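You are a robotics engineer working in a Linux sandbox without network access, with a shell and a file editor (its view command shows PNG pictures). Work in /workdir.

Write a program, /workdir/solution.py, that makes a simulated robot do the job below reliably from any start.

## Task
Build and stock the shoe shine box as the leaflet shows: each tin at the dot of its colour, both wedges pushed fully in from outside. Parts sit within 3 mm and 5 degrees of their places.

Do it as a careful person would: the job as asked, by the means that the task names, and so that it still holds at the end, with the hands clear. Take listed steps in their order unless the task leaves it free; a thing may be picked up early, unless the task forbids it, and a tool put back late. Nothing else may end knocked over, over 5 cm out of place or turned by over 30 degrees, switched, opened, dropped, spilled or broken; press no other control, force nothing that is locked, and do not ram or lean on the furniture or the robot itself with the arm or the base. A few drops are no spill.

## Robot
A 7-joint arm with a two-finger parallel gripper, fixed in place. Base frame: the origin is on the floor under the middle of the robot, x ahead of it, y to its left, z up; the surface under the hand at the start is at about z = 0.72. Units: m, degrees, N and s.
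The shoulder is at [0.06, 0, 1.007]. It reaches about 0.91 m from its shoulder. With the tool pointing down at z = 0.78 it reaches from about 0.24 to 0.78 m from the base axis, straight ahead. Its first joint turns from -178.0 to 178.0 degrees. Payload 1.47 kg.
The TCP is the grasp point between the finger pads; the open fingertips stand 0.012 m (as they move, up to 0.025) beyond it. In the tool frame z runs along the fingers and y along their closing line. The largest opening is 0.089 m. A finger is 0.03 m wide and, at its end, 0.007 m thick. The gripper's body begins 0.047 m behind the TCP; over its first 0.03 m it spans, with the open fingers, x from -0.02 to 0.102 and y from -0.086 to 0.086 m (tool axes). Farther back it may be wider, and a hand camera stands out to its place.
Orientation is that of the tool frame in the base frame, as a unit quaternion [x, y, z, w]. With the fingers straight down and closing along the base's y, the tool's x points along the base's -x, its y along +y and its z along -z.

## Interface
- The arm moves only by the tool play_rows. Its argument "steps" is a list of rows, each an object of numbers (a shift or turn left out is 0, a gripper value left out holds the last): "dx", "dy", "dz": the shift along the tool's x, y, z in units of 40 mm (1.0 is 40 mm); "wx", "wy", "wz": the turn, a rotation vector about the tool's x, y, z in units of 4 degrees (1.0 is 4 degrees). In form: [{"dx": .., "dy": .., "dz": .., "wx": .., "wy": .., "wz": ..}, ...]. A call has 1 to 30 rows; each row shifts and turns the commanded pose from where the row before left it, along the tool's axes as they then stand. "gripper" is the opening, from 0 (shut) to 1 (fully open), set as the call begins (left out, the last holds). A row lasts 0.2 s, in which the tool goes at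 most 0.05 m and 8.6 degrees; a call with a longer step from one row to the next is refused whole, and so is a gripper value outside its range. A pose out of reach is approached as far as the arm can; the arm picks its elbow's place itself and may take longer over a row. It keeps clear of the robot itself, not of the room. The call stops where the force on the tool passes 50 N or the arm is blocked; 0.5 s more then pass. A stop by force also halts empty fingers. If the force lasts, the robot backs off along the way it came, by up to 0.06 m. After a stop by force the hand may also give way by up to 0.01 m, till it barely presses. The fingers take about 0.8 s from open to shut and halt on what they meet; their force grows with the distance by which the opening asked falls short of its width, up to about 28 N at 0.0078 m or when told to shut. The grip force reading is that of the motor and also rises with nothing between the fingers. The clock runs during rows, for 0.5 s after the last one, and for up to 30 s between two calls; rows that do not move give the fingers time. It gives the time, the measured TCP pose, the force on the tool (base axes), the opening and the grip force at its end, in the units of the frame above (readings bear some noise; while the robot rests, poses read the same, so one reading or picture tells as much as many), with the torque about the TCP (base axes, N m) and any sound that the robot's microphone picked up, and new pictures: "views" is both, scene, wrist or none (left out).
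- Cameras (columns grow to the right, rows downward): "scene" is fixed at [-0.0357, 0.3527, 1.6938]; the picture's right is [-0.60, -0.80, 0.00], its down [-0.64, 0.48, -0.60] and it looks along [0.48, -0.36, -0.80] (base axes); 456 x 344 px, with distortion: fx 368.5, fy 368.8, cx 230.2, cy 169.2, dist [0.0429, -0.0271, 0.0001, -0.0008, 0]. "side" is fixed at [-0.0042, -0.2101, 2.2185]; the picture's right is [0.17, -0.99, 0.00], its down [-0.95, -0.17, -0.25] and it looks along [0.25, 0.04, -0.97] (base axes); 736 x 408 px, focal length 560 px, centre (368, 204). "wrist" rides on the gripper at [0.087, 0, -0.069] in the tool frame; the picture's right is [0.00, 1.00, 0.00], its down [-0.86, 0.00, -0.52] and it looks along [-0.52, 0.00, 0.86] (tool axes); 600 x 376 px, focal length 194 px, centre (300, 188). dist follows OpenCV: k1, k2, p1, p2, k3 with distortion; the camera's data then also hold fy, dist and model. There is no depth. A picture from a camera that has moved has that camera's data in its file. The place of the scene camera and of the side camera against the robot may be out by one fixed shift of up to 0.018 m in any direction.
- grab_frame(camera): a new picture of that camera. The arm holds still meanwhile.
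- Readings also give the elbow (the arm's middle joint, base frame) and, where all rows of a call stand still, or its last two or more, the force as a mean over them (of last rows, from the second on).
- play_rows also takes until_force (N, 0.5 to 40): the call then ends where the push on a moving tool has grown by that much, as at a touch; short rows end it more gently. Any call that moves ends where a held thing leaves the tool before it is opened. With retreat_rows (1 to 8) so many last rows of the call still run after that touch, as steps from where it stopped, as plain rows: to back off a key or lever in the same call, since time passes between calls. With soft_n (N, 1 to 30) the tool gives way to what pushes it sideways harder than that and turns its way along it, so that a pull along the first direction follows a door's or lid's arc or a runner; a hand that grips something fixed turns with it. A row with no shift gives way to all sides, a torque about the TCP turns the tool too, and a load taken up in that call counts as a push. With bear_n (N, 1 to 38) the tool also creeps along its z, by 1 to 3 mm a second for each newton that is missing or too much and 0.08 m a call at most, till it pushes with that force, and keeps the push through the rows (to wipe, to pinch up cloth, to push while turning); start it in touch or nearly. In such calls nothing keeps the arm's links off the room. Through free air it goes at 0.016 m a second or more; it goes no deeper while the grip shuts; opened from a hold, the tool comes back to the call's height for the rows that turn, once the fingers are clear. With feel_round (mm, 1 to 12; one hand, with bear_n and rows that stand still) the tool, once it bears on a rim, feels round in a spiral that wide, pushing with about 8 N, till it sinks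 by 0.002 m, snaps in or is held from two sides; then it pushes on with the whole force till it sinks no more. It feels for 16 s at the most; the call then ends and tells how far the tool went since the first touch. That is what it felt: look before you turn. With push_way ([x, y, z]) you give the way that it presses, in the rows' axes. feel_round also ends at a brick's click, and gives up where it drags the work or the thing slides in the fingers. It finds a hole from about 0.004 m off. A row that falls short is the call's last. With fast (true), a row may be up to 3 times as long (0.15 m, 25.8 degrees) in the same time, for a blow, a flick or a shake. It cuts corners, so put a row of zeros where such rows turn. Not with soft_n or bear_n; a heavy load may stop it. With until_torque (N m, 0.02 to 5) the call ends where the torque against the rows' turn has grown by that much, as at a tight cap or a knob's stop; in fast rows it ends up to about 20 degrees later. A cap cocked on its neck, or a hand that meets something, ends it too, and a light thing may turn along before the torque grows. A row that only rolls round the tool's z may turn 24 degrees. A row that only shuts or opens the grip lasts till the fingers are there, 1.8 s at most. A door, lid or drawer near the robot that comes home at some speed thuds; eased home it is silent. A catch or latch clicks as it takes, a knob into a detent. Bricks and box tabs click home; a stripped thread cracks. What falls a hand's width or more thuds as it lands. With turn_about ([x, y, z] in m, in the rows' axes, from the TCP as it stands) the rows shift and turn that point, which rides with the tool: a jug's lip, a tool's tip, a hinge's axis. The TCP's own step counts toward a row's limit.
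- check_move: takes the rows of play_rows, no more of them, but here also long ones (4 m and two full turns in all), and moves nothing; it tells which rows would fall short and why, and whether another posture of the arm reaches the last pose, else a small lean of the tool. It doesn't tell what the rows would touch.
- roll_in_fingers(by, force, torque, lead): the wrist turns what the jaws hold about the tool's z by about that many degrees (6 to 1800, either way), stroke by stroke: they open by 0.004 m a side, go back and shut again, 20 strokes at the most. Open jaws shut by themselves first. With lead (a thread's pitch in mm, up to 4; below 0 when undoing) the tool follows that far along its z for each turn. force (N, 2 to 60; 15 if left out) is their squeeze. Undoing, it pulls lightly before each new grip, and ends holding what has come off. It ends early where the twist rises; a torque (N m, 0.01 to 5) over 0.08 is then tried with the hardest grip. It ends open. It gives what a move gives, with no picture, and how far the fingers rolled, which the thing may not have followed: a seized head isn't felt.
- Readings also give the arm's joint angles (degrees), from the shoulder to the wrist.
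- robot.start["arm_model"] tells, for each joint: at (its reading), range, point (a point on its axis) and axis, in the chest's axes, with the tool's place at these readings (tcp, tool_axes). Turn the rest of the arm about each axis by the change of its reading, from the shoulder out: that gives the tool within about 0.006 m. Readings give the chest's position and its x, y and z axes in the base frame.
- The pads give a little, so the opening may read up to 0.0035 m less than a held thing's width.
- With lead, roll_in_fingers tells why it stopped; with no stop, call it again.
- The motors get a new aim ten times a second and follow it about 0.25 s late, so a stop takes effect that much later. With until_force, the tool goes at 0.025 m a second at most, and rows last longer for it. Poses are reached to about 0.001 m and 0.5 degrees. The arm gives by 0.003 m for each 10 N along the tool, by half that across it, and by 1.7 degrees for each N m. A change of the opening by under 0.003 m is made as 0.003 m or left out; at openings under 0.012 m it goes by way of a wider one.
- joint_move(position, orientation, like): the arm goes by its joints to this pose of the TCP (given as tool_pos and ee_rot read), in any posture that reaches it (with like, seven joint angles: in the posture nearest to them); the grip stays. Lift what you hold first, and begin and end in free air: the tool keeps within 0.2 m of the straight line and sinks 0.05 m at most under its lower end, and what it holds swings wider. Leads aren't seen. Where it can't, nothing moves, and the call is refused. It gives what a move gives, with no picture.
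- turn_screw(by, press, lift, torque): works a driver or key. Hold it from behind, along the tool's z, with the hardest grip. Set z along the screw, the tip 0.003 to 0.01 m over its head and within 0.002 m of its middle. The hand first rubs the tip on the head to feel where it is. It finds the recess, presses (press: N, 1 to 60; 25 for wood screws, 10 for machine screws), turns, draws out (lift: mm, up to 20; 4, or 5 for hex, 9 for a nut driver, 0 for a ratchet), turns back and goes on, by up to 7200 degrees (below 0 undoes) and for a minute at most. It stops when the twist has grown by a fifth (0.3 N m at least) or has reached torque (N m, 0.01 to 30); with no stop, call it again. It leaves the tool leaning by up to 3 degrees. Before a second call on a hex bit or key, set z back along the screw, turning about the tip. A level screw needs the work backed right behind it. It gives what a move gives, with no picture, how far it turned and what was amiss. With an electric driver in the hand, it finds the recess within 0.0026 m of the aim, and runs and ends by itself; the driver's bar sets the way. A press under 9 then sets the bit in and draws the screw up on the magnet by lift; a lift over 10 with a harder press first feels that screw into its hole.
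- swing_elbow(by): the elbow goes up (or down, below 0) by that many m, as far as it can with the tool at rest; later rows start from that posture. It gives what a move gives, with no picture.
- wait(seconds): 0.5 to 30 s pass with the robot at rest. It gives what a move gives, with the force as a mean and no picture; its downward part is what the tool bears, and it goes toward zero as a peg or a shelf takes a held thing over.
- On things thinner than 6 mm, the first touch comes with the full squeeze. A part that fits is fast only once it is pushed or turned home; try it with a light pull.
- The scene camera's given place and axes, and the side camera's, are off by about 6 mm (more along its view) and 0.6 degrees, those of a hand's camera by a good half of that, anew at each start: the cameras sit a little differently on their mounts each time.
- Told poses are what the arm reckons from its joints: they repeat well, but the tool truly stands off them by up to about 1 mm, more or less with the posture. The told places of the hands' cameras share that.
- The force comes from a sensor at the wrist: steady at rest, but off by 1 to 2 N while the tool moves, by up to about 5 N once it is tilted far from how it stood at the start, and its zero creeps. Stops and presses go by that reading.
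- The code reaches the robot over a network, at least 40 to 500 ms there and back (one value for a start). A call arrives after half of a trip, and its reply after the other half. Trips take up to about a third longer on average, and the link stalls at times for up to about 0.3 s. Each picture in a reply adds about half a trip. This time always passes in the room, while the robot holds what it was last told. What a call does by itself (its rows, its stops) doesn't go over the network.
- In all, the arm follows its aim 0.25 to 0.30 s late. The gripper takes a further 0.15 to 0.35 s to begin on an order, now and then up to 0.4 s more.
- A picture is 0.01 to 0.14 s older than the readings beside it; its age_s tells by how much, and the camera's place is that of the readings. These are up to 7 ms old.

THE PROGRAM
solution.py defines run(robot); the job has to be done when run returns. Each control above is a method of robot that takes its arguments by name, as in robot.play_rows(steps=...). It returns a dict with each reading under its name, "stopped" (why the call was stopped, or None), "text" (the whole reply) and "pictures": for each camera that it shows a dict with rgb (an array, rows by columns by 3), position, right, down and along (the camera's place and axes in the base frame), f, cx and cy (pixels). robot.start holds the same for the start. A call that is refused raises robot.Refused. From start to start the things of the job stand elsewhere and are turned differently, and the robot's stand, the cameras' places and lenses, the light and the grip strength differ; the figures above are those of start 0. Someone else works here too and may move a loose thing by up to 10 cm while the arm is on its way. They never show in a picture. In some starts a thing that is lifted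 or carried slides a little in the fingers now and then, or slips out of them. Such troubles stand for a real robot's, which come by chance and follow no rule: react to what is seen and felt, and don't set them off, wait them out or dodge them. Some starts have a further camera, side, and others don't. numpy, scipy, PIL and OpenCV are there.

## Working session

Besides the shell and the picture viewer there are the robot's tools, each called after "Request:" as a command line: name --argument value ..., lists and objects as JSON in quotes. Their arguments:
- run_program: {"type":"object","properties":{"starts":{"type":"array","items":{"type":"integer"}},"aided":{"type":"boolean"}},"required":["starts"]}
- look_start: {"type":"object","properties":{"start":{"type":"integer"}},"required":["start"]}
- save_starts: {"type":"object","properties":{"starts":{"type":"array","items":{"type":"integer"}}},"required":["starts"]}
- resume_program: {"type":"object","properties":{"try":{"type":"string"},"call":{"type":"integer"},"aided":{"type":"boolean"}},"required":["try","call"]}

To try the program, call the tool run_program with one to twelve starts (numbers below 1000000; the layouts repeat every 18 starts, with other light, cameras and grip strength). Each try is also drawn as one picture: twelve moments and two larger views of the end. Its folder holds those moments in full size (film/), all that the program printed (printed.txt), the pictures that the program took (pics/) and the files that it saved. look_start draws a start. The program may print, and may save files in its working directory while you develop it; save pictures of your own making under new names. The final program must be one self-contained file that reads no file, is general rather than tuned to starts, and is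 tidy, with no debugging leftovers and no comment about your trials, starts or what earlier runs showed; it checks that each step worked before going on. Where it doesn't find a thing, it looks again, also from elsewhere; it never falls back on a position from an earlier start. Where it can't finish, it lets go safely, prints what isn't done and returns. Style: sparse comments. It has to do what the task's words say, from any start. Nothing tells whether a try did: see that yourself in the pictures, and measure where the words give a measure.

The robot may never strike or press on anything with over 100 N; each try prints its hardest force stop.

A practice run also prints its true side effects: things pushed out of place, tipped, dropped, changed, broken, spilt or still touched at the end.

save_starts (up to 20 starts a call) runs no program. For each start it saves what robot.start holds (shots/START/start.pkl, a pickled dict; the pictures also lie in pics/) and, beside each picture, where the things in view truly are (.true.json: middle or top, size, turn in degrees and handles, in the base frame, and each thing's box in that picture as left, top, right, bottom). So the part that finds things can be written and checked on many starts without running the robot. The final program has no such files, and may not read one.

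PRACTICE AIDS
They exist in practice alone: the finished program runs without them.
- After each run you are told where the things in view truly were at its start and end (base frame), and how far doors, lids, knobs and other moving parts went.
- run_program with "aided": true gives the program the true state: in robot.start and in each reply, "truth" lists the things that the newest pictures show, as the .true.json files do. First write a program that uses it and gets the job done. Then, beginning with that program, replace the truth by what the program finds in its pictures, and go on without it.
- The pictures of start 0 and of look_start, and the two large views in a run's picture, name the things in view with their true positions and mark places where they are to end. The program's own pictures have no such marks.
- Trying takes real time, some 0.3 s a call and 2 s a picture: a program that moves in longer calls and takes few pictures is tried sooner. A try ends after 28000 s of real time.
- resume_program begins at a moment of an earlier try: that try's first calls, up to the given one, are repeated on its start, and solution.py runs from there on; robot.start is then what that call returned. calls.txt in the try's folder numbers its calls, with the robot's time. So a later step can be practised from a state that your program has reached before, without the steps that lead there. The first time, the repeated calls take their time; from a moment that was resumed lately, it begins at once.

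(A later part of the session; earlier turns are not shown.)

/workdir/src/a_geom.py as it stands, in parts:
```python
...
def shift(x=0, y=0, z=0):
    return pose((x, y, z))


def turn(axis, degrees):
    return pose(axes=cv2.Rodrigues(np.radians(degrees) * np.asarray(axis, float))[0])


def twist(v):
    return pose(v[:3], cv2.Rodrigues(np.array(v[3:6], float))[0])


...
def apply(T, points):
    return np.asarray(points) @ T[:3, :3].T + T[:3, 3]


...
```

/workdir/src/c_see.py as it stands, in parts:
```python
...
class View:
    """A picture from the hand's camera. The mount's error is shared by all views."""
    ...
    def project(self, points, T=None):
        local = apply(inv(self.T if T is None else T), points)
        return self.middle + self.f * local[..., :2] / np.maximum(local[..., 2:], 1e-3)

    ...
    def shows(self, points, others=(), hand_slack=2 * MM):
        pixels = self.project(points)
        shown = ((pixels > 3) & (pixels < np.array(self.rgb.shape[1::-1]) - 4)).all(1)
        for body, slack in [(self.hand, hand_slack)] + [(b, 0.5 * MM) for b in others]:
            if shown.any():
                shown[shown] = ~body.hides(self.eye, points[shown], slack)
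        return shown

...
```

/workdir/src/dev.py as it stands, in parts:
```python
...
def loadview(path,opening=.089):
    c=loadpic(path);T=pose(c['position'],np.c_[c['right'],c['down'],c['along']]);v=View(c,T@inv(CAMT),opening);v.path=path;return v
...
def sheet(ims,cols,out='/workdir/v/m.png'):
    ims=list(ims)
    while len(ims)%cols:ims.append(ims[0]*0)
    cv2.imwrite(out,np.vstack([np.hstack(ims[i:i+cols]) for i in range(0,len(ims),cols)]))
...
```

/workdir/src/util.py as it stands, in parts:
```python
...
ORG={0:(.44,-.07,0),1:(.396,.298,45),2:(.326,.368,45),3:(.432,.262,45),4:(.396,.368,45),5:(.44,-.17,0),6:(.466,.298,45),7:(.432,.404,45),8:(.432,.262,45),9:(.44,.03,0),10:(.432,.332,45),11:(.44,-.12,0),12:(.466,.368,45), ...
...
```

```bash
cd /workdir/src; cat a_geom.py b_shapes.py c_see.py
```

```text
"""Builds and stocks the shoe shine box. Shapes are given in mm, everything else in m and degrees."""
import itertools
from functools import lru_cache

import cv2
import numpy as np
from scipy import ndimage
from scipy.optimize import least_squares
from scipy.spatial import ConvexHull
from scipy.spatial.transform import Rotation

MM = 1e-3
X, Y, Z = np.eye(3)


# ---------------------------------------------------------------- poses and shapes

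def pose(position=(0, 0, 0), axes=np.eye(3)):
    T = np.eye(4)
    T[:3, :3], T[:3, 3] = axes, position
    return T


def shift(x=0, y=0, z=0):
    return pose((x, y, z))


def turn(axis, degrees):
    return pose(axes=cv2.Rodrigues(np.radians(degrees) * np.asarray(axis, float))[0])


def twist(v):
    return pose(v[:3], cv2.Rodrigues(np.array(v[3:6], float))[0])


def inv(T):
    return pose(-T[:3, :3].T @ T[:3, 3], T[:3, :3].T)


def apply(T, points):
    return np.asarray(points) @ T[:3, :3].T + T[:3, 3]


def unit(v):
    return v / (np.linalg.norm(v, axis=-1, keepdims=True) + 1e-12)


def angle(a, b):
    return np.degrees(np.arccos(np.clip(unit(a) @ unit(b), -1, 1)))


def rotvec(T):
    return Rotation.from_matrix(T[:3, :3]).as_rotvec()


def heading(v):
    return np.degrees(np.arctan2(v[1], v[0]))


def box(xs, ys, zs):
    return np.array(list(itertools.product(xs, ys, zs)), float)


def upright(outline, thickness):
    return np.array([(x, y, z) for x, z in outline for y in (-thickness / 2, thickness / 2)], float)


def slab(outline, zs):
    return np.array([(x, y, z) for x, y in outline for z in zs], float)


def ring(radius, x=0, y=0, n=32):
    a = np.arange(n) * 2 * np.pi / n
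    return np.c_[x + radius * np.cos(a), y + radius * np.sin(a)]


def lathe(profile, x=0, y=0, n=32):
    return np.vstack([slab(ring(r, x, y, n), [z]) for r, z in profile])


def rounded(length, width, radius):
    corner = ring(radius, n=16)[:5] + (length / 2 - radius, width / 2 - radius)
    return np.vstack([corner * s for s in itertools.product((1, -1), repeat=2)])


def mirrored(*pieces):
    return [p * (s, 1, 1) for p in pieces for s in (1, -1)]


def spread(a, b, spacing, least=1):
    n = max(least, int(round(np.linalg.norm(b - a) / spacing)))
    return a + (b - a) * ((np.arange(n) + 0.5) / n)[:, None]


class Shape:
    """A union of convex pieces, with sample points on its edges and on its skin."""

    def __init__(self, pieces, colours=None, marks=(), spacing=3.0, grain=6.0, blurred=()):
        self.pieces = [np.asarray(p, float) * MM for p in pieces]
        hulls = [ConvexHull(p) for p in self.pieces]
        self.planes = [np.unique(h.equations.round(6), axis=0) for h in hulls]
        self.corners = np.vstack([p[h.vertices] for p, h in zip(self.pieces, hulls)])
        self.bounds = np.array([self.corners.min(0), self.corners.max(0)])
        self.centre = self.bounds.mean(0)
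        self.radius = np.linalg.norm(self.corners - self.centre, axis=1).max()
        edges = [self.creases(h, spacing * MM) for i, h in enumerate(hulls) if i not in blurred]
        for outline in marks:
            outline = np.asarray(outline, float) * MM
            for a, b in zip(outline, np.roll(outline, 1, 0)):
                edges.append([np.r_[p, unit(b - a), Z, Z, 1] for p in spread(a, b, spacing * MM)])
        edges = np.vstack([e for e in edges if len(e)])
        self.edge, self.tangent, self.side_a, self.side_b = np.split(edges[:, :12], 4, axis=1)
        self.sharp = edges[:, 12] > 0
        skin = [self.faces(h, grain * MM) for h in hulls]
        self.skin, self.normal = np.split(np.vstack(skin), 2, axis=1)
        self.colour = np.repeat(colours or [""] * len(hulls), [len(s) for s in skin])

    def distance(self, points):
        return np.min([(points @ p[:, :3].T + p[:, 3]).max(1) for p in self.planes], axis=0)

    def creases(self, hull, spacing):
        rows = []
        for i, (face, neighbours) in enumerate(zip(hull.simplices, hull.neighbors)):
            for k, j in enumerate(neighbours):
                na, nb = hull.equations[[i, j], :3]
                if j > i and na @ nb < 0.9999:
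                    a, b = hull.points[np.delete(face, k)]
                    inward = unit(na * (na @ nb) - nb), unit(nb * (na @ nb) - na)
                    rows += [np.r_[p, unit(b - a), na, nb, na @ nb < 0.8, inward[0], inward[1]]
                             for p in spread(a, b, spacing)]
        rows = np.array(rows)
        exposed = [self.distance(rows[:, :3] + 3e-4 * rows[:, t:t + 3] + 1e-4 * rows[:, n:n + 3]) > 0
                   for t, n in ((13, 6), (16, 9))]
        return rows[exposed[0] & exposed[1], :13]

    def faces(self, hull, grain):
        corners = hull.points[hull.simplices]
        area = np.linalg.norm(np.cross(corners[:, 1] - corners[:, 0], corners[:, 2] - corners[:, 0]), axis=1) / 2
        k = np.arange(max(6, int(area.sum() / grain ** 2))) + 0.5
        face = np.searchsorted(np.cumsum(area), k / len(k) * area.sum())
        a, b = np.sqrt(k * 0.7549 % 1)[:, None], (k * 0.5698 % 1)[:, None]
        points = corners[face, 0] * (1 - a) + corners[face, 1] * a * (1 - b) + corners[face, 2] * a * b
        normals = hull.equations[face, :3]
        return np.c_[points, normals][self.distance(points + 1e-4 * normals) > 0]

    def hides(self, eye, points, slack):
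        """Which points lie behind this shape, grown by slack, as seen from the eye."""
        rays = points - eye
        length = np.linalg.norm(rays, axis=1)
        near = np.linalg.norm(np.cross(rays, self.centre - eye), axis=1) < (self.radius + abs(slack)) * length
        hidden = np.zeros(len(points), bool)
        if near.any():
            for planes in self.planes:
                rate = rays[near] @ planes[:, :3].T
                reach = (slack - planes[:, 3] - planes[:, :3] @ eye) / np.where(rate == 0, 1e-12, rate)
                enter = np.where(rate < 0, reach, 0).max(1)
                leave = np.where(rate >= 0, reach, np.inf).min(1)
                hidden[near] |= (enter < leave) & (enter < 1 - (1.5 * MM + max(slack, 0)) / length[near])
        return hidden


class Body:
    def __init__(self, name, shape, T=None):
        self.name, self.shape, self.T = name, shape, T

    @property
    def centre(self):
        return apply(self.T, self.shape.centre)

    def hides(self, eye, points, slack):
        back = inv(self.T)
        return self.shape.hides(apply(back, eye), apply(back, points), slack)

    def distance(self, points, limit):
        local = apply(inv(self.T), points)
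        low, high = self.shape.bounds
        local = local[((local > low - limit) & (local < high + limit)).all(1)]
        return min(limit, self.shape.distance(local).min()) if len(local) else limit


# ---------------------------------------------------------------- the kit

TIN_SLOTS = [(33, y) for y in (104, 67, 30, -7)]
POCKETS = {"black brush": (-34, 72), "beige brush": (-34, -36)}
BOTTLE_HOLES = [(36, -55), (36, -102)]
DAUBER_HOLE = (-30, -109)
SPAN = 138


def frame_of(x, y, length, width):
    return [(x + i * length / 2, y + j * width / 2) for i, j in ((1, 1), (-1, 1), (-1, -1), (1, -1))]


CUTOUTS = ([frame_of(x, y, 49.7, 19.4) for x, y in TIN_SLOTS]
           + [frame_of(x, y, 33.6, 97.5) for x, y in POCKETS.values()]
           + [frame_of(0, y, 80.7, 12.6) for y in (SPAN, -SPAN)]
           + [ring(15.5, x, y, 24) for x, y in BOTTLE_HOLES] + [ring(5.4, *DAUBER_HOLE, 12)])
PLATE = Shape([box((-86, 86), (-156, 156), (-22, 0))], ["pine"], [slab(c, [0]) for c in CUTOUTS], 5, 12)
TIN = Shape([lathe([(28, -9), (28, 9)], n=48)[:, [0, 2, 1]]], ["tin"])
DAUBER = Shape([lathe([(5, 0), (5, 66)], n=16), lathe([(9, 66), (11, 69), (11, 80)], n=24),
                lathe([(10, 80), (11, 96)], n=16)], ["pine", "pine", "black"], grain=4, blurred=[2])
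BOTTLE = Shape([lathe([(15, 0), (15, 54), (13, 59), (8, 63)]), lathe([(9, 63), (9, 78)])], ["white", "green"], grain=5)
BRUSH_PIECES = [slab(rounded(98, 33, 7), (19, 35)), box((-46, 46), (-13.5, 13.5), (0, 19))]
BRUSHES = {c: Shape(BRUSH_PIECES, [c, "bristle"], blurred=[1]) for c in ("black", "beige", "red")}
PANEL = Shape([box((-40, 40), (-5.9, 5.9), (0, 14)), box((-84, 84), (-6, 6), (14, 48)),
               box((-67.6, 67.6), (-6, 6), (48, 70)), *mirrored(box((76.4, 84), (-6, 6), (48, 70))),
               upright([(-50, 70), (50, 70), (26, 118), (-26, 118)], 12), box((-15, 15), (-6, 6), (118, 129.6)),
               *mirrored(box((5.6, 15), (-6, 6), (129.6, 141))),
               upright([(-15, 141), (15, 141), (15, 151), (12, 155), (-12, 155), (-15, 151)], 12)],
              ["pine"] * 10, spacing=4, grain=8)
SLAT = Shape([upright([(-158, 12), (158, 12), (158, 34), (154, 38), (-154, 38), (-158, 34)], 8),
              box((-131.5, 131.5), (-4, 4), (0, 12)), *mirrored(box((144.5, 158), (-4, 4), (0, 12)))],
             ["brown"] * 4, spacing=4, grain=8)
BAR = Shape([box((-131.4, 131.4), (-25, 25), (0, 12)),
             *mirrored(box((131.4, 144.6), (15.4, 25), (0, 12)), box((131.4, 144.6), (-25, -15.4), (0, 12)),
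                       slab([(144.6, s * 25) for s in (1, -1)] + [p for p in rounded(330, 50, 6) if p[0] > 0], (0, 12)),
                       lathe([(4, 12), (4, 19.5), (2.7, 22)], x=40, n=12))], ["pine"] * 9, spacing=4, grain=9)
WEDGE = Shape([box((-21, -7), (-7, 7), (0, 20)),
               np.vstack([box([-7], (-5, 5), (0, 10.3)), box([15], (-5, 5), (0, 9.3)), box([21], (-2.5, 2.5), (0.5, 8))])],
              ["brown"] * 2, spacing=2, grain=3)


def finger_reach(opening):
    return np.sqrt(0.055 ** 2 - (opening / 2 - 0.009) ** 2) - 0.030


def hand_shape(opening):
    return hand_at(int(round(opening / MM)))


@lru_cache(None)
def hand_at(opening):
    h, tip = opening / 2, finger_reach(opening * MM) / MM
    finger = [box((-15.5, 15.5), (h, h + 6.5), (tip - 38, tip)), box((-11, 11), (h + 3, h + 12), (tip - 42, tip - 17)),
              np.vstack([box((-17, 17), (h + 1, h + 17), [tip - 41]), box((-12, 12), (h + 6, h + 42), (tip - 59, tip - 68))]),
              np.vstack([box((-12, 12), [h + 42], [tip - 68]), box((-12, 12), (10, 48), [-92]), box((-12, 12), [h + 6], [tip - 60])])]
    housing = [box((-20, 20), (-50, 50), (-112, -47)), lathe([(42, -112), (45, -290)], n=8)]
    camera = [box((64, 104), (-22, 22), (-100, -54)), box((20, 90), (-10, 10), (-140, -95))]
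    shape = Shape([f * (1, s, 1) for f in finger for s in (1, -1)] + housing + camera, spacing=7, grain=14)
    shape.planes = shape.planes[:-2]
    shape.skin = np.vstack([shape.skin, shape.edge, shape.corners])
    return shape


# ---------------------------------------------------------------- seeing

class View:
    """A picture from the hand's camera. The mount's error is shared by all views."""
    mount = np.eye(4)

    def __init__(self, picture, tool, opening):
        self.told = pose(picture["position"], unit(np.array([picture[k] for k in ("right", "down", "along")])).T)
        self.f, self.middle = picture["f"], np.array([picture["cx"], picture["cy"]]) - 0.5
        self.rgb = np.asarray(picture["rgb"])
        self.linear = (self.rgb.astype(np.float32) / 255) ** 2.2
        self.hand = Body("hand", hand_shape(opening), tool)

    @property
    def T(self):
        return self.told @ View.mount

    @property
    def eye(self):
        return self.T[:3, 3]

    def project(self, points, T=None):
        local = apply(inv(self.T if T is None else T), points)
        return self.middle + self.f * local[..., :2] / np.maximum(local[..., 2:], 1e-3)

    def sample(self, image, pixels):
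        pixels = np.asarray(pixels, np.float32)
        return cv2.remap(image, pixels[..., 0], pixels[..., 1], cv2.INTER_LINEAR, borderMode=cv2.BORDER_REPLICATE)

    def shows(self, points, others=(), hand_slack=2 * MM):
        pixels = self.project(points)
        shown = ((pixels > 3) & (pixels < np.array(self.rgb.shape[1::-1]) - 4)).all(1)
        for body, slack in [(self.hand, hand_slack)] + [(b, 0.5 * MM) for b in others]:
            if shown.any():
                shown[shown] = ~body.hides(self.eye, points[shown], slack)
        return shown

    def outline(self, shape, T, others=(), hand_slack=2 * MM):
        """The shape's visible edge points, with their pixels and the normals there."""
        eye = apply(inv(T), self.eye)
        rays = unit(eye - shape.edge)
        a, b = (rays * shape.side_a).sum(1), (rays * shape.side_b).sum(1)
        index = np.flatnonzero(((a > 0) != (b > 0)) | (shape.sharp & (a > 0.1) & (b > 0.1)))
        index = index[~shape.hides(eye, shape.edge[index], -0.2 * MM)]
        points = apply(T, shape.edge[index])
        shown = self.shows(points, others, hand_slack)
        index, points = index[shown], points[shown]
        pixels = self.project(points)
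        along = unit(self.project(points + MM * shape.tangent[index] @ T[:3, :3].T) - pixels)
        return shape.edge[index], pixels, along[:, ::-1] * (1, -1)

    def find_edges(self, pixels, normals, reach):
        """For each pixel, the offset along its normal of the likeliest edge, and that edge's contrast."""
        steps = np.arange(-reach - 1.5, reach + 1.6, 0.5)
        line = pixels[:, None] + steps[:, None] * normals[:, None]
        along = (normals[:, ::-1] * (1, -1))[:, None]
        profile = sum(self.sample(self.linear, line + k * along) for k in (-1, 0, 1)) / 3
        slope = np.linalg.norm(profile[:, 3:] - profile[:, :-3], axis=2)
        contrast = np.linalg.norm((profile[:, 3:] - profile[:, :-3]) / (profile[:, 3:] + profile[:, :-3] + 0.012), axis=2)
        steps = steps[:-3] + 0.75
        peak = (slope[:, 1:-1] >= slope[:, :-2]) & (slope[:, 1:-1] > slope[:, 2:])
        merit = peak * np.minimum(contrast[:, 1:-1], 0.3) * np.exp(-(steps[1:-1] / reach) ** 2)
        k, row = merit.argmax(1) + 1, np.arange(len(pixels))
        before, top, after = slope[row, k - 1], slope[row, k], slope[row, k + 1]
        offset = steps[k] + 0.25 * np.clip((after - before) / (2 * top - before - after + 1e-9), -1, 1)
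        return offset, contrast[row, k] * (merit.max(1) > 0)


def match(view, shape, T, others, reach, hand_slack=2 * MM):
    points, pixels, normals = view.outline(shape, T, others, hand_slack)
    if not len(points):
        return points, pixels, normals, np.zeros(0)
    offset, contrast = view.find_edges(pixels, normals, reach)
    return points, pixels + offset[:, None] * normals, normals, np.clip((contrast - 0.04) / 0.15, 0, 1)


def fit(shape, T, views, loose, others=(), reaches=(6, 4, 2.5, 2), hand_slack=2 * MM, axes=np.eye(3)):
    """Moves the shape till its edges lie on those of the pictures.

    loose says how far it may be off: mm along, and degrees about, the given axes.
    Returns the pose, the share of its edge points that found an edge, and the number of those in view.
    """
    frame = pose(apply(T, shape.centre), axes)
    local = inv(frame) @ T
    scale = np.r_[np.array(loose[:3]) * MM, np.radians(loose[3:])]
    x = np.zeros(6)

    def placed(x):
        return frame @ twist(x * scale) @ local

    def errors(x):
        T = placed(x)
        return np.concatenate([((v.project(apply(T, m[0])) - m[1]) * m[2]).sum(1) for v, m in zip(views, found)])

    for reach in reaches:
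        found = [match(v, shape, placed(x), others, reach, hand_slack) for v in views]
        weight = np.concatenate([m[3] for m in found])
        if len(weight) < 8:
            return T, 0.0, len(weight)
        error = errors(x)
        slopes = np.stack([(errors(x + 1e-3 * e) - error) / 1e-3 for e in np.eye(6)], axis=1)
        step = np.zeros(6)
        for width in np.geomspace(reach, reach / 5, 6):
            w = weight / (1 + ((error + slopes @ step) / width) ** 2) ** 2 / max(1, width)
            step = -np.linalg.solve(slopes.T @ (w[:, None] * slopes) + np.eye(6), slopes.T @ (w * error) + x)
        x = x + step
    return placed(x), float(np.mean(weight * np.exp(-(errors(x) / 0.9) ** 2))), len(weight)
```

```bash
cd /workdir/src; cat dev.py util.py mont.py t1.py x_base.py x_kin.py
```

```text
import sys,json,glob,os,pickle
sys.path.insert(0,'/workdir/src')
for f in sorted(glob.glob('/workdir/src/[a-h]_*.py')): exec(compile(open(f).read(),f,'exec'))
from util import loadpic,ORG
np.set_printoptions(precision=3,suppress=True,linewidth=170)
CAMT=pose((.0865,0,-.0701),np.array([[0,1,0],[-.8558,0,-.5173],[-.5173,0,.8558]]).T)
def loadview(path,opening=.089):
    c=loadpic(path);T=pose(c['position'],np.c_[c['right'],c['down'],c['along']]);v=View(c,T@inv(CAMT),opening);v.path=path;return v
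def draw(v,bodies,s=3,pad=12,others=(),size=None,gamma=.75,full=False):
    im=cv2.resize((255*(v.rgb[...,::-1]/255)**gamma).astype('u1'),None,fx=s,fy=s,interpolation=cv2.INTER_CUBIC);allp=[]
    for b in bodies:
        _,px,_=v.outline(b.shape,b.T,others,0.0005);allp.append(px)
        for p in px:cv2.circle(im,tuple(int(k) for k in np.round(((p+.5)*s-.5)*4)),4,(255,0,255),-1,cv2.LINE_AA,2)
    allp=np.vstack(allp)
    if full or not len(allp):out=im
    else:
        lo=np.maximum((allp.min(0)-pad)*s,0).astype(int);hi=((allp.max(0)+pad)*s).astype(int);out=im[lo[1]:hi[1],lo[0]:hi[0]]
    out=out[::-1,::-1]
    if size:
        k=min(size[0]/out.shape[1],size[1]/out.shape[0]);out=cv2.resize(out,None,fx=k,fy=k,interpolation=cv2.INTER_AREA)[:size[1],:size[0]]
        out=np.pad(out,((0,size[1]-out.shape[0]),(0,size[0]-out.shape[1]),(0,0)))
    return np.ascontiguousarray(out)
def sheet(ims,cols,out='/workdir/v/m.png'):
    ims=list(ims)
    while len(ims)%cols:ims.append(ims[0]*0)
    cv2.imwrite(out,np.vstack([np.hstack(ims[i:i+cols]) for i in range(0,len(ims),cols)]))
def show(T):return np.r_[T[:3,3]*1e3,Rotation.from_matrix(T[:3,:3]).as_euler('xyz',degrees=True)].round(2)
import json,numpy as np,cv2
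def loadpic(path):
    d=json.load(open(path.replace('.png','.json')))
    d={k:(np.array(v,float) if isinstance(v,list) else v) for k,v in d.items()}
    d['rgb']=cv2.imread(path)[...,::-1].copy()
    return d
def ray(c,u,v):
    x=np.array([[[u,v]]],float)
    K=np.array([[c['f'],0,c['cx']],[0,c.get('fy',c['f']),c['cy']],[0,0,1]])
    x=cv2.undistortPoints(x,K,np.array(c.get('dist',np.zeros(5)),float))[0,0]
    d=c['right']*x[0]+c['down']*x[1]+c['along']
    return d/np.linalg.norm(d)
def tri(obs):
    A=np.zeros((3,3));b=np.zeros(3)
    for c,u,v in obs:
        d=ray(c,u,v);M=np.eye(3)-np.outer(d,d);A+=M;b+=M@c['position']
    return np.linalg.solve(A,b)
def onz(c,u,v,z):
    d=ray(c,u,v);return c['position']+d*(z-c['position'][2])/d[2]
ORG={0:(.44,-.07,0),1:(.396,.298,45),2:(.326,.368,45),3:(.432,.262,45),4:(.396,.368,45),5:(.44,-.17,0),6:(.466,.298,45),7:(.432,.404,45),8:(.432,.262,45),9:(.44,.03,0),10:(.432,.332,45),11:(.44,-.12,0),12:(.466,.368,45),13:(.44,-.02,0),14:(.44,.03,0),15:(.466,.298,45),16:(.39,.08,0),17:(.36,.404,45)}
from scipy.spatial.transform import Rotation as Rot
def corr(c,e):
    """apply camera offset e (3 shift m, 3 rot rad) in camera axes"""
    M=np.c_[c['right'],c['down'],c['along']];d=dict(c)
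    d['position']=c['position']+M@e[:3];M=M@Rot.from_rotvec(e[3:6]).as_matrix()
    d['right'],d['down'],d['along']=M.T;return d
def proj(c,P):
    P=P-c['position'];z=P@c['along']
    return np.stack([c['cx']+c['f']*(P@c['right'])/z,c['cy']+c['f']*(P@c['down'])/z],-1)
def ortho(c,o,ax,ay,xr,yr,ppm,grid=10,off=-0.5):
    """image with right=ax, up=ay; ranges in mm"""
    xs=np.arange(xr[0],xr[1],1/ppm);ys=np.arange(yr[1],yr[0],-1/ppm)
    X,Y=np.meshgrid(xs,ys);P=np.array(o)+X[...,None]*np.array(ax)/1e3+Y[...,None]*np.array(ay)/1e3
    uv=(proj(c,P)+off).astype('f4');im=cv2.remap(c['rgb'][...,::-1],uv[...,0],uv[...,1],cv2.INTER_CUBIC)
    return gridded(im,xr,yr,ppm,grid)
def gridded(im,xr,yr,ppm,grid):
    if not grid:return im
    ov=im.copy()
    for x in range(int(np.ceil(xr[0]/grid)*grid),int(xr[1]),grid):
        u=int(round((x-xr[0])*ppm));cv2.line(ov,(u,0),(u,im.shape[0]),(255,255,0),1)
    for y in range(int(np.ceil(yr[0]/grid)*grid),int(yr[1]),grid):
        v=int(round((yr[1]-y)*ppm));cv2.line(ov,(0,v),(im.shape[1],v),(255,255,0),1)
    im=cv2.addWeighted(im,.75,ov,.25,0)
    st=grid*(1 if grid*ppm>34 else 2)
    for x in range(int(np.ceil(xr[0]/st)*st),int(xr[1]),st):cv2.putText(im,str(x),(int((x-xr[0])*ppm)-10,10),0,.38,(0,255,255),1)
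    for y in range(int(np.ceil(yr[0]/st)*st),int(yr[1]),st):cv2.putText(im,str(y),(0,int((yr[1]-y)*ppm)+4),0,.38,(0,255,255),1)
    return im
import sys,cv2,numpy as np
def mont(files,out,cols=2,s=1.0,rot=False):
    ims=[]
    for f in files:
        i=cv2.imread(f)
        if rot:i=i[::-1,::-1]
        i=cv2.resize(i,None,fx=s,fy=s,interpolation=cv2.INTER_CUBIC if s>1 else cv2.INTER_AREA)
        cv2.putText(i,f.split('/')[-1][:9],(3,14),0,.5,(0,255,255),1)
        ims.append(i)
    h=max(i.shape[0] for i in ims);w=max(i.shape[1] for i in ims)
    ims=[np.pad(i,((0,h-i.shape[0]),(0,w-i.shape[1]),(0,0))) for i in ims]
    while len(ims)%cols:ims.append(ims[0]*0)
    cv2.imwrite(out,np.vstack([np.hstack(ims[i:i+cols]) for i in range(0,len(ims),cols)]))
if __name__=='__main__':
    mont(sys.argv[5:],sys.argv[1],int(sys.argv[2]),float(sys.argv[3]),int(sys.argv[4]))
exec(open('/workdir/src/dev.py').read())
import time
e=np.load('v/e1.npy');View.mount=twist(e[:6])
V={os.path.basename(p)[:3]:loadview(p) for p in sorted(glob.glob('runs/005_start0/pics/*wrist.png'))}
O=shift(.44,-.07,.729)
tests=[('plate',PLATE,shift(-.004,0,.022),'004 009 014 021'),('panel',PANEL,shift(.085,.26),'036 039 002 066'),('slat',SLAT,shift(0,.2),'002 021 037 030'),('bar',BAR,shift(.142,0,.008)@turn(Z,90),'027 028 026 011'),
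('wedge',WEDGE,shift(-.125,-.268)@turn(Z,90),'050 051 052 057'),('beige',BRUSHES['beige'],shift(-.045,-.365)@turn(Z,-86),'050 052 054 055 057'),('black',BRUSHES['black'],shift(-.115,-.365)@turn(Z,-94),'051 052 054 055 057'),
('bottle',BOTTLE,shift(.068,-.354),'057 058 044 055'),('dauber',DAUBER,shift(.125,-.36),'057 058 055'),('tin',TIN,shift(.035,.395,.028),'066 067 068 070')]
ims=[]
for n,S,T,ids in tests:
    vs=[V[i] for i in ids.split()];t=time.time()
    F,q,k=fit(S,O@T,vs,[5,5,3,3,3,5]);print(n,show(inv(O)@F),round(q,2),k,len(S.edge),len(S.skin),round(time.time()-t,2))
    if n in('wedge','beige','black','bottle','dauber','tin'):ims+=[draw(v,[Body('',S,F)],6,5,size=(300,330)) for v in vs[:3]]
sheet(ims,6)
import numpy as np, cv2, time
from scipy.spatial.transform import Rotation as Rot
class Arm:
    def __init__(s, robot):
        s.r=robot; s.take(robot.start)
    def take(s,r):
        s.last=r; s.p=np.array(r['tool_pos'],float); s.R=Rot.from_quat(r['ee_rot']).as_matrix(); return r
    def rows(s,p,R,step=0.04,turn=7.5):
        rv=Rot.from_matrix(s.R.T@R).as_rotvec()
        n=max(1,int(np.ceil(max(np.linalg.norm(p-s.p)/step,np.degrees(np.linalg.norm(rv))/turn))))
        out=[];Rc=s.R
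        for i in range(n):
            d=Rc.T@((p-s.p)/n)/0.04; w=np.degrees(rv/n)/4
            out.append(dict(dx=d[0],dy=d[1],dz=d[2],wx=w[0],wy=w[1],wz=w[2]))
            Rc=Rc@Rot.from_rotvec(rv/n).as_matrix()
        return [{k:float(v) for k,v in o.items()} for o in out]
    def go(s,p,R,views=None,**kw):
        p=np.array(p,float)
        rows=s.rows(p,R)
        while rows:
            k=dict(kw)
            if views and len(rows)<=30:k['views']=views
            r=s.take(s.r.play_rows(steps=rows[:30],**k)); rows=rows[30:]
        print('go',p.round(4),'err',((s.p-p)*1000).round(1),np.degrees(Rot.from_matrix(s.R@R.T).as_rotvec()).round(2),r['stopped'],r['time_s'],r['joint angles'],r['force'])
        return r
def down(yaw,pitch=0,roll=0):
    return Rot.from_euler('z',yaw,degrees=True).as_matrix()@Rot.from_euler('y',-pitch,degrees=True).as_matrix()@Rot.from_euler('x',roll,degrees=True).as_matrix()@np.diag([-1.,1,-1])
CAM=np.array([.087,0,-.069])
JP=np.array([[.06,0,0],[.06,0,0],[.06,0,.293],[.1125,0,.293],[.035,0,.6355],[.035,0,.6355],[-.041,0,.7325]])+[0,0,1.007]
JA=np.array([[0,0,1.],[0,1,0],[0,0,1],[0,1,0],[0,0,1],[0,1,0],[0,0,1]])
T0=np.array([-.041,0,.8823+1.007]);R0=np.diag([-1.,-1,1])
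LO=np.radians([-175,-116,-175,-3,-175,-95,-175]);HI=np.radians([175,118,175,181,175,178,175])
def fk(q):
    R=np.eye(3);t=np.zeros(3);P=[];A=[]
    for i in range(7):
        P.append(R@JP[i]+t);A.append(R@JA[i])
        Ri=Rot.from_rotvec(JA[i]*q[i]).as_matrix()
        t=t+R@(JP[i]-Ri@JP[i]);R=R@Ri
    return R@T0+t,R@R0,np.array(P),np.array(A)
def ik(p,R,q=None):
    if q is None:
        w=p-R[:,2]*.247;a=np.arctan2(w[1],w[0]-.06)
        best=None
        for j7 in (0,2,-2):
            r=ik(p,R,np.array([a,.3,0,1.5,0,1.2,j7]))
            if r is not None:return r
        return None
    q=q.copy()
    for it in range(100):
        t,Rc,P,A=fk(q)
        e=np.r_[p-t,.3*Rot.from_matrix(R@Rc.T).as_rotvec(),-.02*q[2]]
        J=np.vstack([np.cross(A,t-P).T,.3*A.T,[0,0,.02,0,0,0,0]])
        if np.linalg.norm(e[:6])<1e-4 and it>10:return q
        d=np.linalg.solve(J.T@J+1e-4*np.eye(7),J.T@e);d*=min(1,.4/np.abs(d).max())
        q=np.clip(q+d,LO+.05,HI-.05)
    return None
def jgo(a,p,R,view=True):
    p=np.array(p,float);q=ik(p,R)
    if q is None: print('no ik',p);return
    try:
        r=a.take(a.r.joint_move(position=p.tolist(),orientation=Rot.from_matrix(R).as_quat().tolist(),like=np.degrees(q).tolist()))
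    except a.r.Refused as e:
        print('refused',p,e);return
    print('jgo',np.degrees(q).round(),r['joint angles'],((a.p-p)*1000).round(1),r['time_s'],r['stopped'])
    if view:a.r.grab_frame(camera='wrist')
def toolR(z,x):
    z=np.array(z,float);z/=np.linalg.norm(z);x=np.array(x,float);x-=z*(x@z);x/=np.linalg.norm(x)
    return np.c_[x,np.cross(z,x),z]
```

View /workdir/start0/pics/000_scene.png

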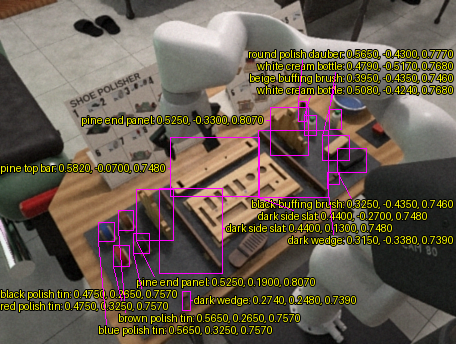

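View /workdir/start0/pics/000_side.png

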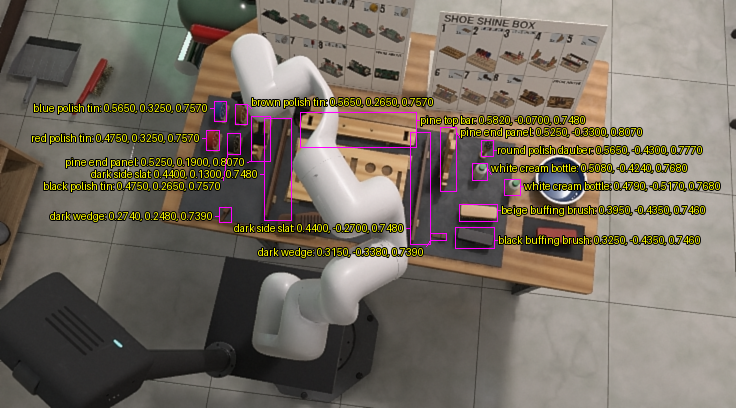

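```bash
cd /workdir; ls shots/0 shots/0/pics pics | head -40; cat shots/0/pics/*wrist.true.json | head -c 5000; ls runs/005_start0; ls v
```

```text
pics:

shots/0:
pics
start.pkl

shots/0/pics:
000_scene.json
000_scene.png
000_scene.true.json
000_side.json
000_side.png
000_side.true.json
000_wrist.json
000_wrist.png
000_wrist.true.json
{"time_s": 0.0, "things": [{"name": "pine end panel", "centre": [0.525, 0.19, 0.807], "size": [0.012, 0.168, 0.155], "yaw": -90.0, "tilt": 0, "foot_top_z": [0.729, 0.884], "box": [340, 116, 371, 203]}, {"name": "dark side slat", "centre": [0.44, 0.13, 0.748], "size": [0.316, 0.008, 0.038], "yaw": 0.0, "tilt": 0, "foot_top_z": [0.729, 0.767], "box": [316, 4, 331, 190]}, {"name": "dark wedge", "centre": [0.274, 0.248, 0.739], "size": [0.042, 0.014, 0.02], "yaw": -21.0, "tilt": 0, "foot_top_z": [0.729, 0.749], "box": [391, 0, 408, 20]}, {"name": "black buffing brush", "centre": [0.325, -0.435, 0.746], "size": [0.098, 0.033, 0.035], "yaw": -94.0, "tilt": 0, "foot_top_z": [0.729, 0.764], "box": [0, 35, 26, 58]}, {"name": "white cream bottle", "centre": [0.508, -0.424, 0.768], "size": [0.03, 0.03, 0.078], "yaw": 59.0, "tilt": 0, "foot_top_z": [0.729, 0.807], "box": [17, 142, 63, 167]}, {"name": "pine end panel", "centre": [0.525, -0.33, 0.807], "size": [0.012, 0.168, 0.155], "yaw": -90.0, "tilt": 0, "foot_top_z": [0.729, 0.884], "box": [22, 118, 128, 204]}, {"name": "dark side slat", "centre": [0.44, -0.27, 0.748], "size": [0.316, 0.008, 0.038], "yaw": 0.0, "tilt": 0, "foot_top_z": [0.729, 0.767], "box": [46, 5, 154, 191]}, {"name": "dark wedge", "centre": [0.315, -0.338, 0.739], "size": [0.042, 0.014, 0.02], "yaw": -90.0, "tilt": 0, "foot_top_z": [0.729, 0.749], "box": [15, 30, 58, 42]}, {"name": "beige buffing brush", "centre": [0.395, -0.435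, 0.746], "size": [0.098, 0.033, 0.035], "yaw": -86.0, "tilt": 0, "foot_top_z": [0.729, 0.764], "box": [0, 79, 51, 103]}, {"name": "white cream bottle", "centre": [0.479, -0.517, 0.768], "size": [0.03, 0.03, 0.078], "yaw": 143.0, "tilt": 0, "foot_top_z": [0.729, 0.807], "box": [0, 128, 21, 147]}, {"name": "black polish tin", "centre": [0.475, 0.265, 0.757], "size": [0.056, 0.056, 0.018], "yaw": 179.0, "tilt": 90, "foot_top_z": [0.729, 0.785], "box": [379, 120, 400, 150]}, {"name": "brown polish tin", "centre": [0.565, 0.265, 0.757], "size": [0.056, 0.056, 0.018], "yaw": 179.0, "tilt": 90, "foot_top_z": [0.729, 0.785], "box": [371, 163, 389, 188]}, {"name": "red polish tin", "centre": [0.475, 0.325, 0.757], "size": [0.056, 0.056, 0.018], "yaw": 179.0, "tilt": 90, "foot_top_z": [0.729, 0.785], "box": [407, 120, 433, 150]}, {"name": "blue polish tin", "centre": [0.565, 0.325, 0.757], "size": [0.056, 0.056, 0.018], "yaw": 179.0, "tilt": 90, "foot_top_z": [0.729, 0.785], "box": [396, 163, 418, 188]}, {"name": "round polish dauber", "centre": [0.565, -0.43, 0.777], "size": [0.022, 0.022, 0.096], "yaw": -90.0, "tilt": 0, "foot_top_z": [0.729, 0.825]}, {"name": "pine top bar", "centre": [0.582, -0.07, 0.748], "size": [0.33, 0.05, 0.022], "yaw": -90.0, "tilt": 0, "foot_top_z": [0.737, 0.759], "box": [157, 169, 303, 191]}]}calls.txt
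film
film.png
pics
printed.txt
solution.py
e0.npy
e1.npy
m.png
scene0.png
side0.png
sides0.png
sides1.png
sides2.png
wrist0.png
```

View /workdir/v/sides0.png

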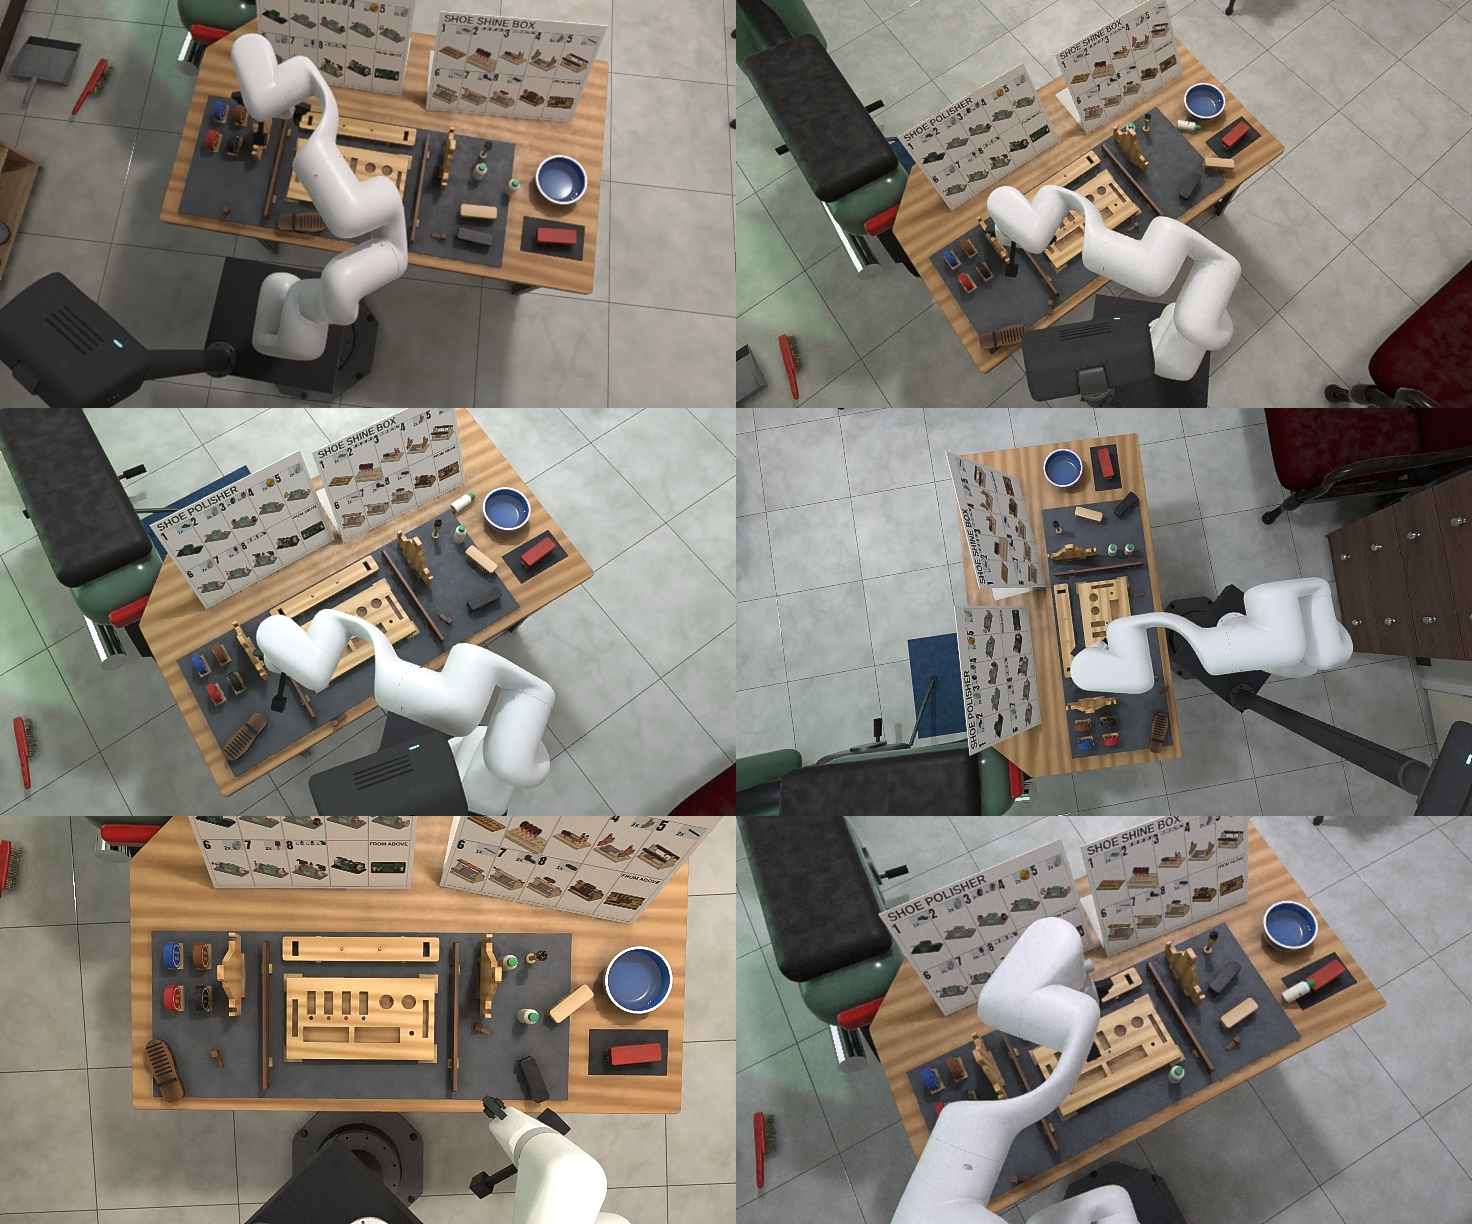

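```bash
cd /workdir; cat > src/lay.py <<'E'
exec(open('/workdir/src/dev.py').read())
for s in range(18):
    x,y,a=ORG[s];W=inv(shift(x,y,0)@turn(Z,a))
    seen={}
    for f in glob.glob(f'shots/{s}/pics/*.true.json'):
        for t in json.load(open(f))['things']: seen[(t['name'],tuple(t['centre']))]=t
    print('L',s,ORG[s],'side' if os.path.exists(f'shots/{s}/pics/000_side.png') else '', len(seen))
    o=[]
    for (n,c),t in sorted(seen.items()):
        if any(k in n for k in('bottle','brush','wedge')) or (('bar' in n) and s in(15,16)):
            p=apply(W,c)*1e3;o.append(f"{n.split()[0][:3]}{n.split()[-1][:3]}({p[0]:.0f},{p[1]:.0f},{p[2]:.0f})y{t['yaw']-a:.0f}t{t['tilt']:.0f}")
    print('   ',' '.join(o))
E
python src/lay.py
```

```text
L 0 (0.44, -0.07, 0) side 16
    beibru(-45,-365,746)y-86t0 blabru(-115,-365,746)y-94t0 darwed(-166,318,739)y-21t0 darwed(-125,-268,739)y-90t0 whibot(39,-447,768)y143t0 whibot(68,-354,768)y59t0
L 1 (0.396, 0.298, 45) side 16
    beibru(-124,-463,745)y-128t9 blabru(-128,-337,746)y111t0 darwed(-174,239,739)y-44t0 darwed(-124,-107,739)y-95t0 whibot(139,-305,768)y-215t0 whibot(49,-486,734)y132t90
L 2 (0.326, 0.368, 45) side 16
    beibru(-13,-424,746)y-164t0 blabru(-116,-365,746)y-94t0 darwed(-193,146,730)y97t0 darwed(-102,-245,739)y-164t0 whibot(83,-416,768)y81t0 whibot(176,-494,735)y-175t90
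L 3 (0.432, 0.262, 45) side 16
    beibru(9,-400,746)y-23t0 blabru(-126,-420,746)y-139t0 darwed(-177,257,739)y44t0 darwed(-134,-94,739)y2t0 whibot(-117,-254,768)y17t0 whibot(-58,-259,768)y-13t0
L 4 (0.396, 0.368, 45) side 16
    beibru(30,-441,746)y129t0 blabru(-131,-368,746)y-157t0 darwed(-96,305,739)y19t0 darwed(-27,-263,739)y66t0 whibot(3,-351,768)y-82t0 whibot(114,-306,768)y-91t0
L 5 (0.44, -0.17, 0) side 16
    beibru(-63,-333,746)y97t0 blabru(34,-352,746)y110t0 darwed(-171,299,739)y66t0 darwed(-121,-284,739)y-77t0 whibot(-126,-120,768)y-148t0 whibot(-79,-501,753)y-66t56
L 6 (0.466, 0.298, 45) side 16
    beibru(-45,-366,746)y-86t0 blabru(-128,-421,746)y135t0 darwed(-113,129,739)y-89t0 darwed(80,-317,739)y-152t0 whibot(-130,-330,768)y-12t0 whibot(38,-445,768)y-66t0
L 7 (0.432, 0.404, 45) side 16
    beibru(24,-315,746)y-167t0 blabru(-127,-453,746)y-100t7 darwed(-94,241,739)y-195t0 darwed(-126,-66,739)y-91t0 whibot(-100,-326,768)y-92t0 whibot(58,-427,768)y-136t0
L 8 (0.432, 0.262, 45) side 16
    beibru(-36,-428,746)y-77t0 blabru(-116,-365,746)y-94t0 darwed(-177,242,739)y-6t0 darwed(-119,-158,739)y-75t0 whibot(-70,-271,768)y-83t0 whibot(117,-411,768)y-166t0
L 9 (0.44, 0.03, 0) side 16
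    beibru(-20,-447,746)y144t0 blabru(-62,-333,746)y-92t0 darwed(-185,296,733)y170t90 darwed(-125,-268,739)y-90t0 whibot(13,-311,768)y-103t0 whibot(96,-440,768)y123t0
L 10 (0.432, 0.332, 45) side 16
    beibru(144,-489,736)y-175t86 blabru(-114,-441,746)y-176t0 darwed(-140,161,739)y-158t0 darwed(-68,-273,739)y-117t0 whibot(-129,-354,768)y-61t0 whibot(78,-341,768)y-182t0
L 11 (0.44, -0.12, 0) side 16
    beibru(-67,-368,746)y-172t0 blabru(22,-485,736)y3t86 darwed(-185,278,733)y177t90 darwed(-41,-270,739)y-57t0 whibot(109,-307,768)y-41t0 whibot(117,-436,768)y-142t0
L 12 (0.466, 0.368, 45) side 16
    beibru(-134,-95,746)y103t0 blabru(34,-366,746)y95t0 darwed(-166,308,739)y-197t0 darwed(-105,-284,739)y28t0 whibot(-58,-491,737)y19t86 whibot(47,-492,735)y-21t90
L 13 (0.44, -0.02, 0) side 16
    beibru(-135,-442,746)y-21t0 blabru(-130,-354,746)y12t0 darwed(-163,145,739)y24t0 darwed(-62,-292,739)y158t0 whibot(-75,-236,768)y98t0 whibot(1,-369,768)y-158t0
L 14 (0.44, 0.03, 0) side 16
    beibru(8,-350,746)y134t0 blabru(-129,-457,746)y63t10 darwed(-130,-124,739)y86t0 darwed(-128,238,739)y-169t0 whibot(-33,-252,768)y104t0 whibot(134,-421,768)y-8t0
L 15 (0.466, 0.298, 45) side 16
    beibru(30,-428,746)y-194t0 blabru(-115,-366,746)y-94t0 darwed(-139,317,739)y-105t0 darwed(-91,-284,739)y26t0 pinbar(181,14,744)y109t5 whibot(-55,-492,737)y-162t86 whibot(143,-404,768)y-70t0
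L 16 (0.39, 0.08, 0) side 16
    beibru(-111,-353,746)y105t0 blabru(-131,-490,739)y170t78 darwed(-150,139,739)y161t0 darwed(87,-302,739)y133t0 pinbar(131,10,748)y86t0 whibot(14,-490,735)y150t90 whibot(147,-500,734)y179t90
L 17 (0.36, 0.404, 45) side 16
    beibru(-21,-429,746)y78t0 blabru(142,-443,746)y88t0 darwed(-139,308,739)y71t0 darwed(-57,-267,739)y111t0 whibot(-100,-319,768)y82t0 whibot(-81,-469,759)y25t0
```

```bash
cd /workdir; cat > src/t2.py <<'E'
exec(open('/workdir/src/dev.py').read())
e=np.load('v/e1.npy');View.mount=twist(e[:6])
V={os.path.basename(p)[:3]:loadview(p) for p in sorted(glob.glob('runs/005_start0/pics/*wrist.png'))}
O=shift(.44,-.07,.729)
c=apply(O,[-.149,.099,.015])
L=[]
for k,v in V.items():
    if v.shows(np.array([c,c+[0,.06,0],c-[0,.06,0]])).all(): L.append((np.linalg.norm(v.eye-c),k))
L.sort();print([(k,round(d,3),((V[k].eye-c)*1e3).round()) for d,k in L])
ims=[]
for d,k in L[:8]:
    v=V[k];p=v.project(c+box((-.04,.04),(-.08,.08),(-.02,.02)));lo=np.maximum(p.min(0),0).astype(int);hi=p.max(0).astype(int)
    im=(255*(v.rgb[lo[1]:hi[1],lo[0]:hi[0],::-1]/255)**.6).astype('u1')[::-1,::-1];s=min(720/im.shape[1],330/im.shape[0]);im=cv2.resize(im,None,fx=s,fy=s,interpolation=cv2.INTER_CUBIC)[:330,:720]
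    im=np.pad(im,((0,330-im.shape[0]),(0,720-im.shape[1]),(0,0)));cv2.putText(im,k,(3,14),0,.5,(0,255,255),1);ims.append(im)
sheet(ims,2)
E
python src/t2.py
```

```text
[('032', np.float64(0.151), array([ 81.,  21., 125.])), ('031', np.float64(0.153), array([ 81., -39., 124.])), ('011', np.float64(0.29), array([  84., -164.,  224.])), ('018', np.float64(0.312), array([214., -34., 225.])), ('027', np.float64(0.334), array([302.,   2., 144.])), ('007', np.float64(0.351), array([ 214., -164.,  225.])), ('067', np.float64(0.375), array([221., 266., 144.])), ('000', np.float64(0.407), array([ 72.,  58., 396.])), ('002', np.float64(0.415), array([241., -98., 324.]))]
```

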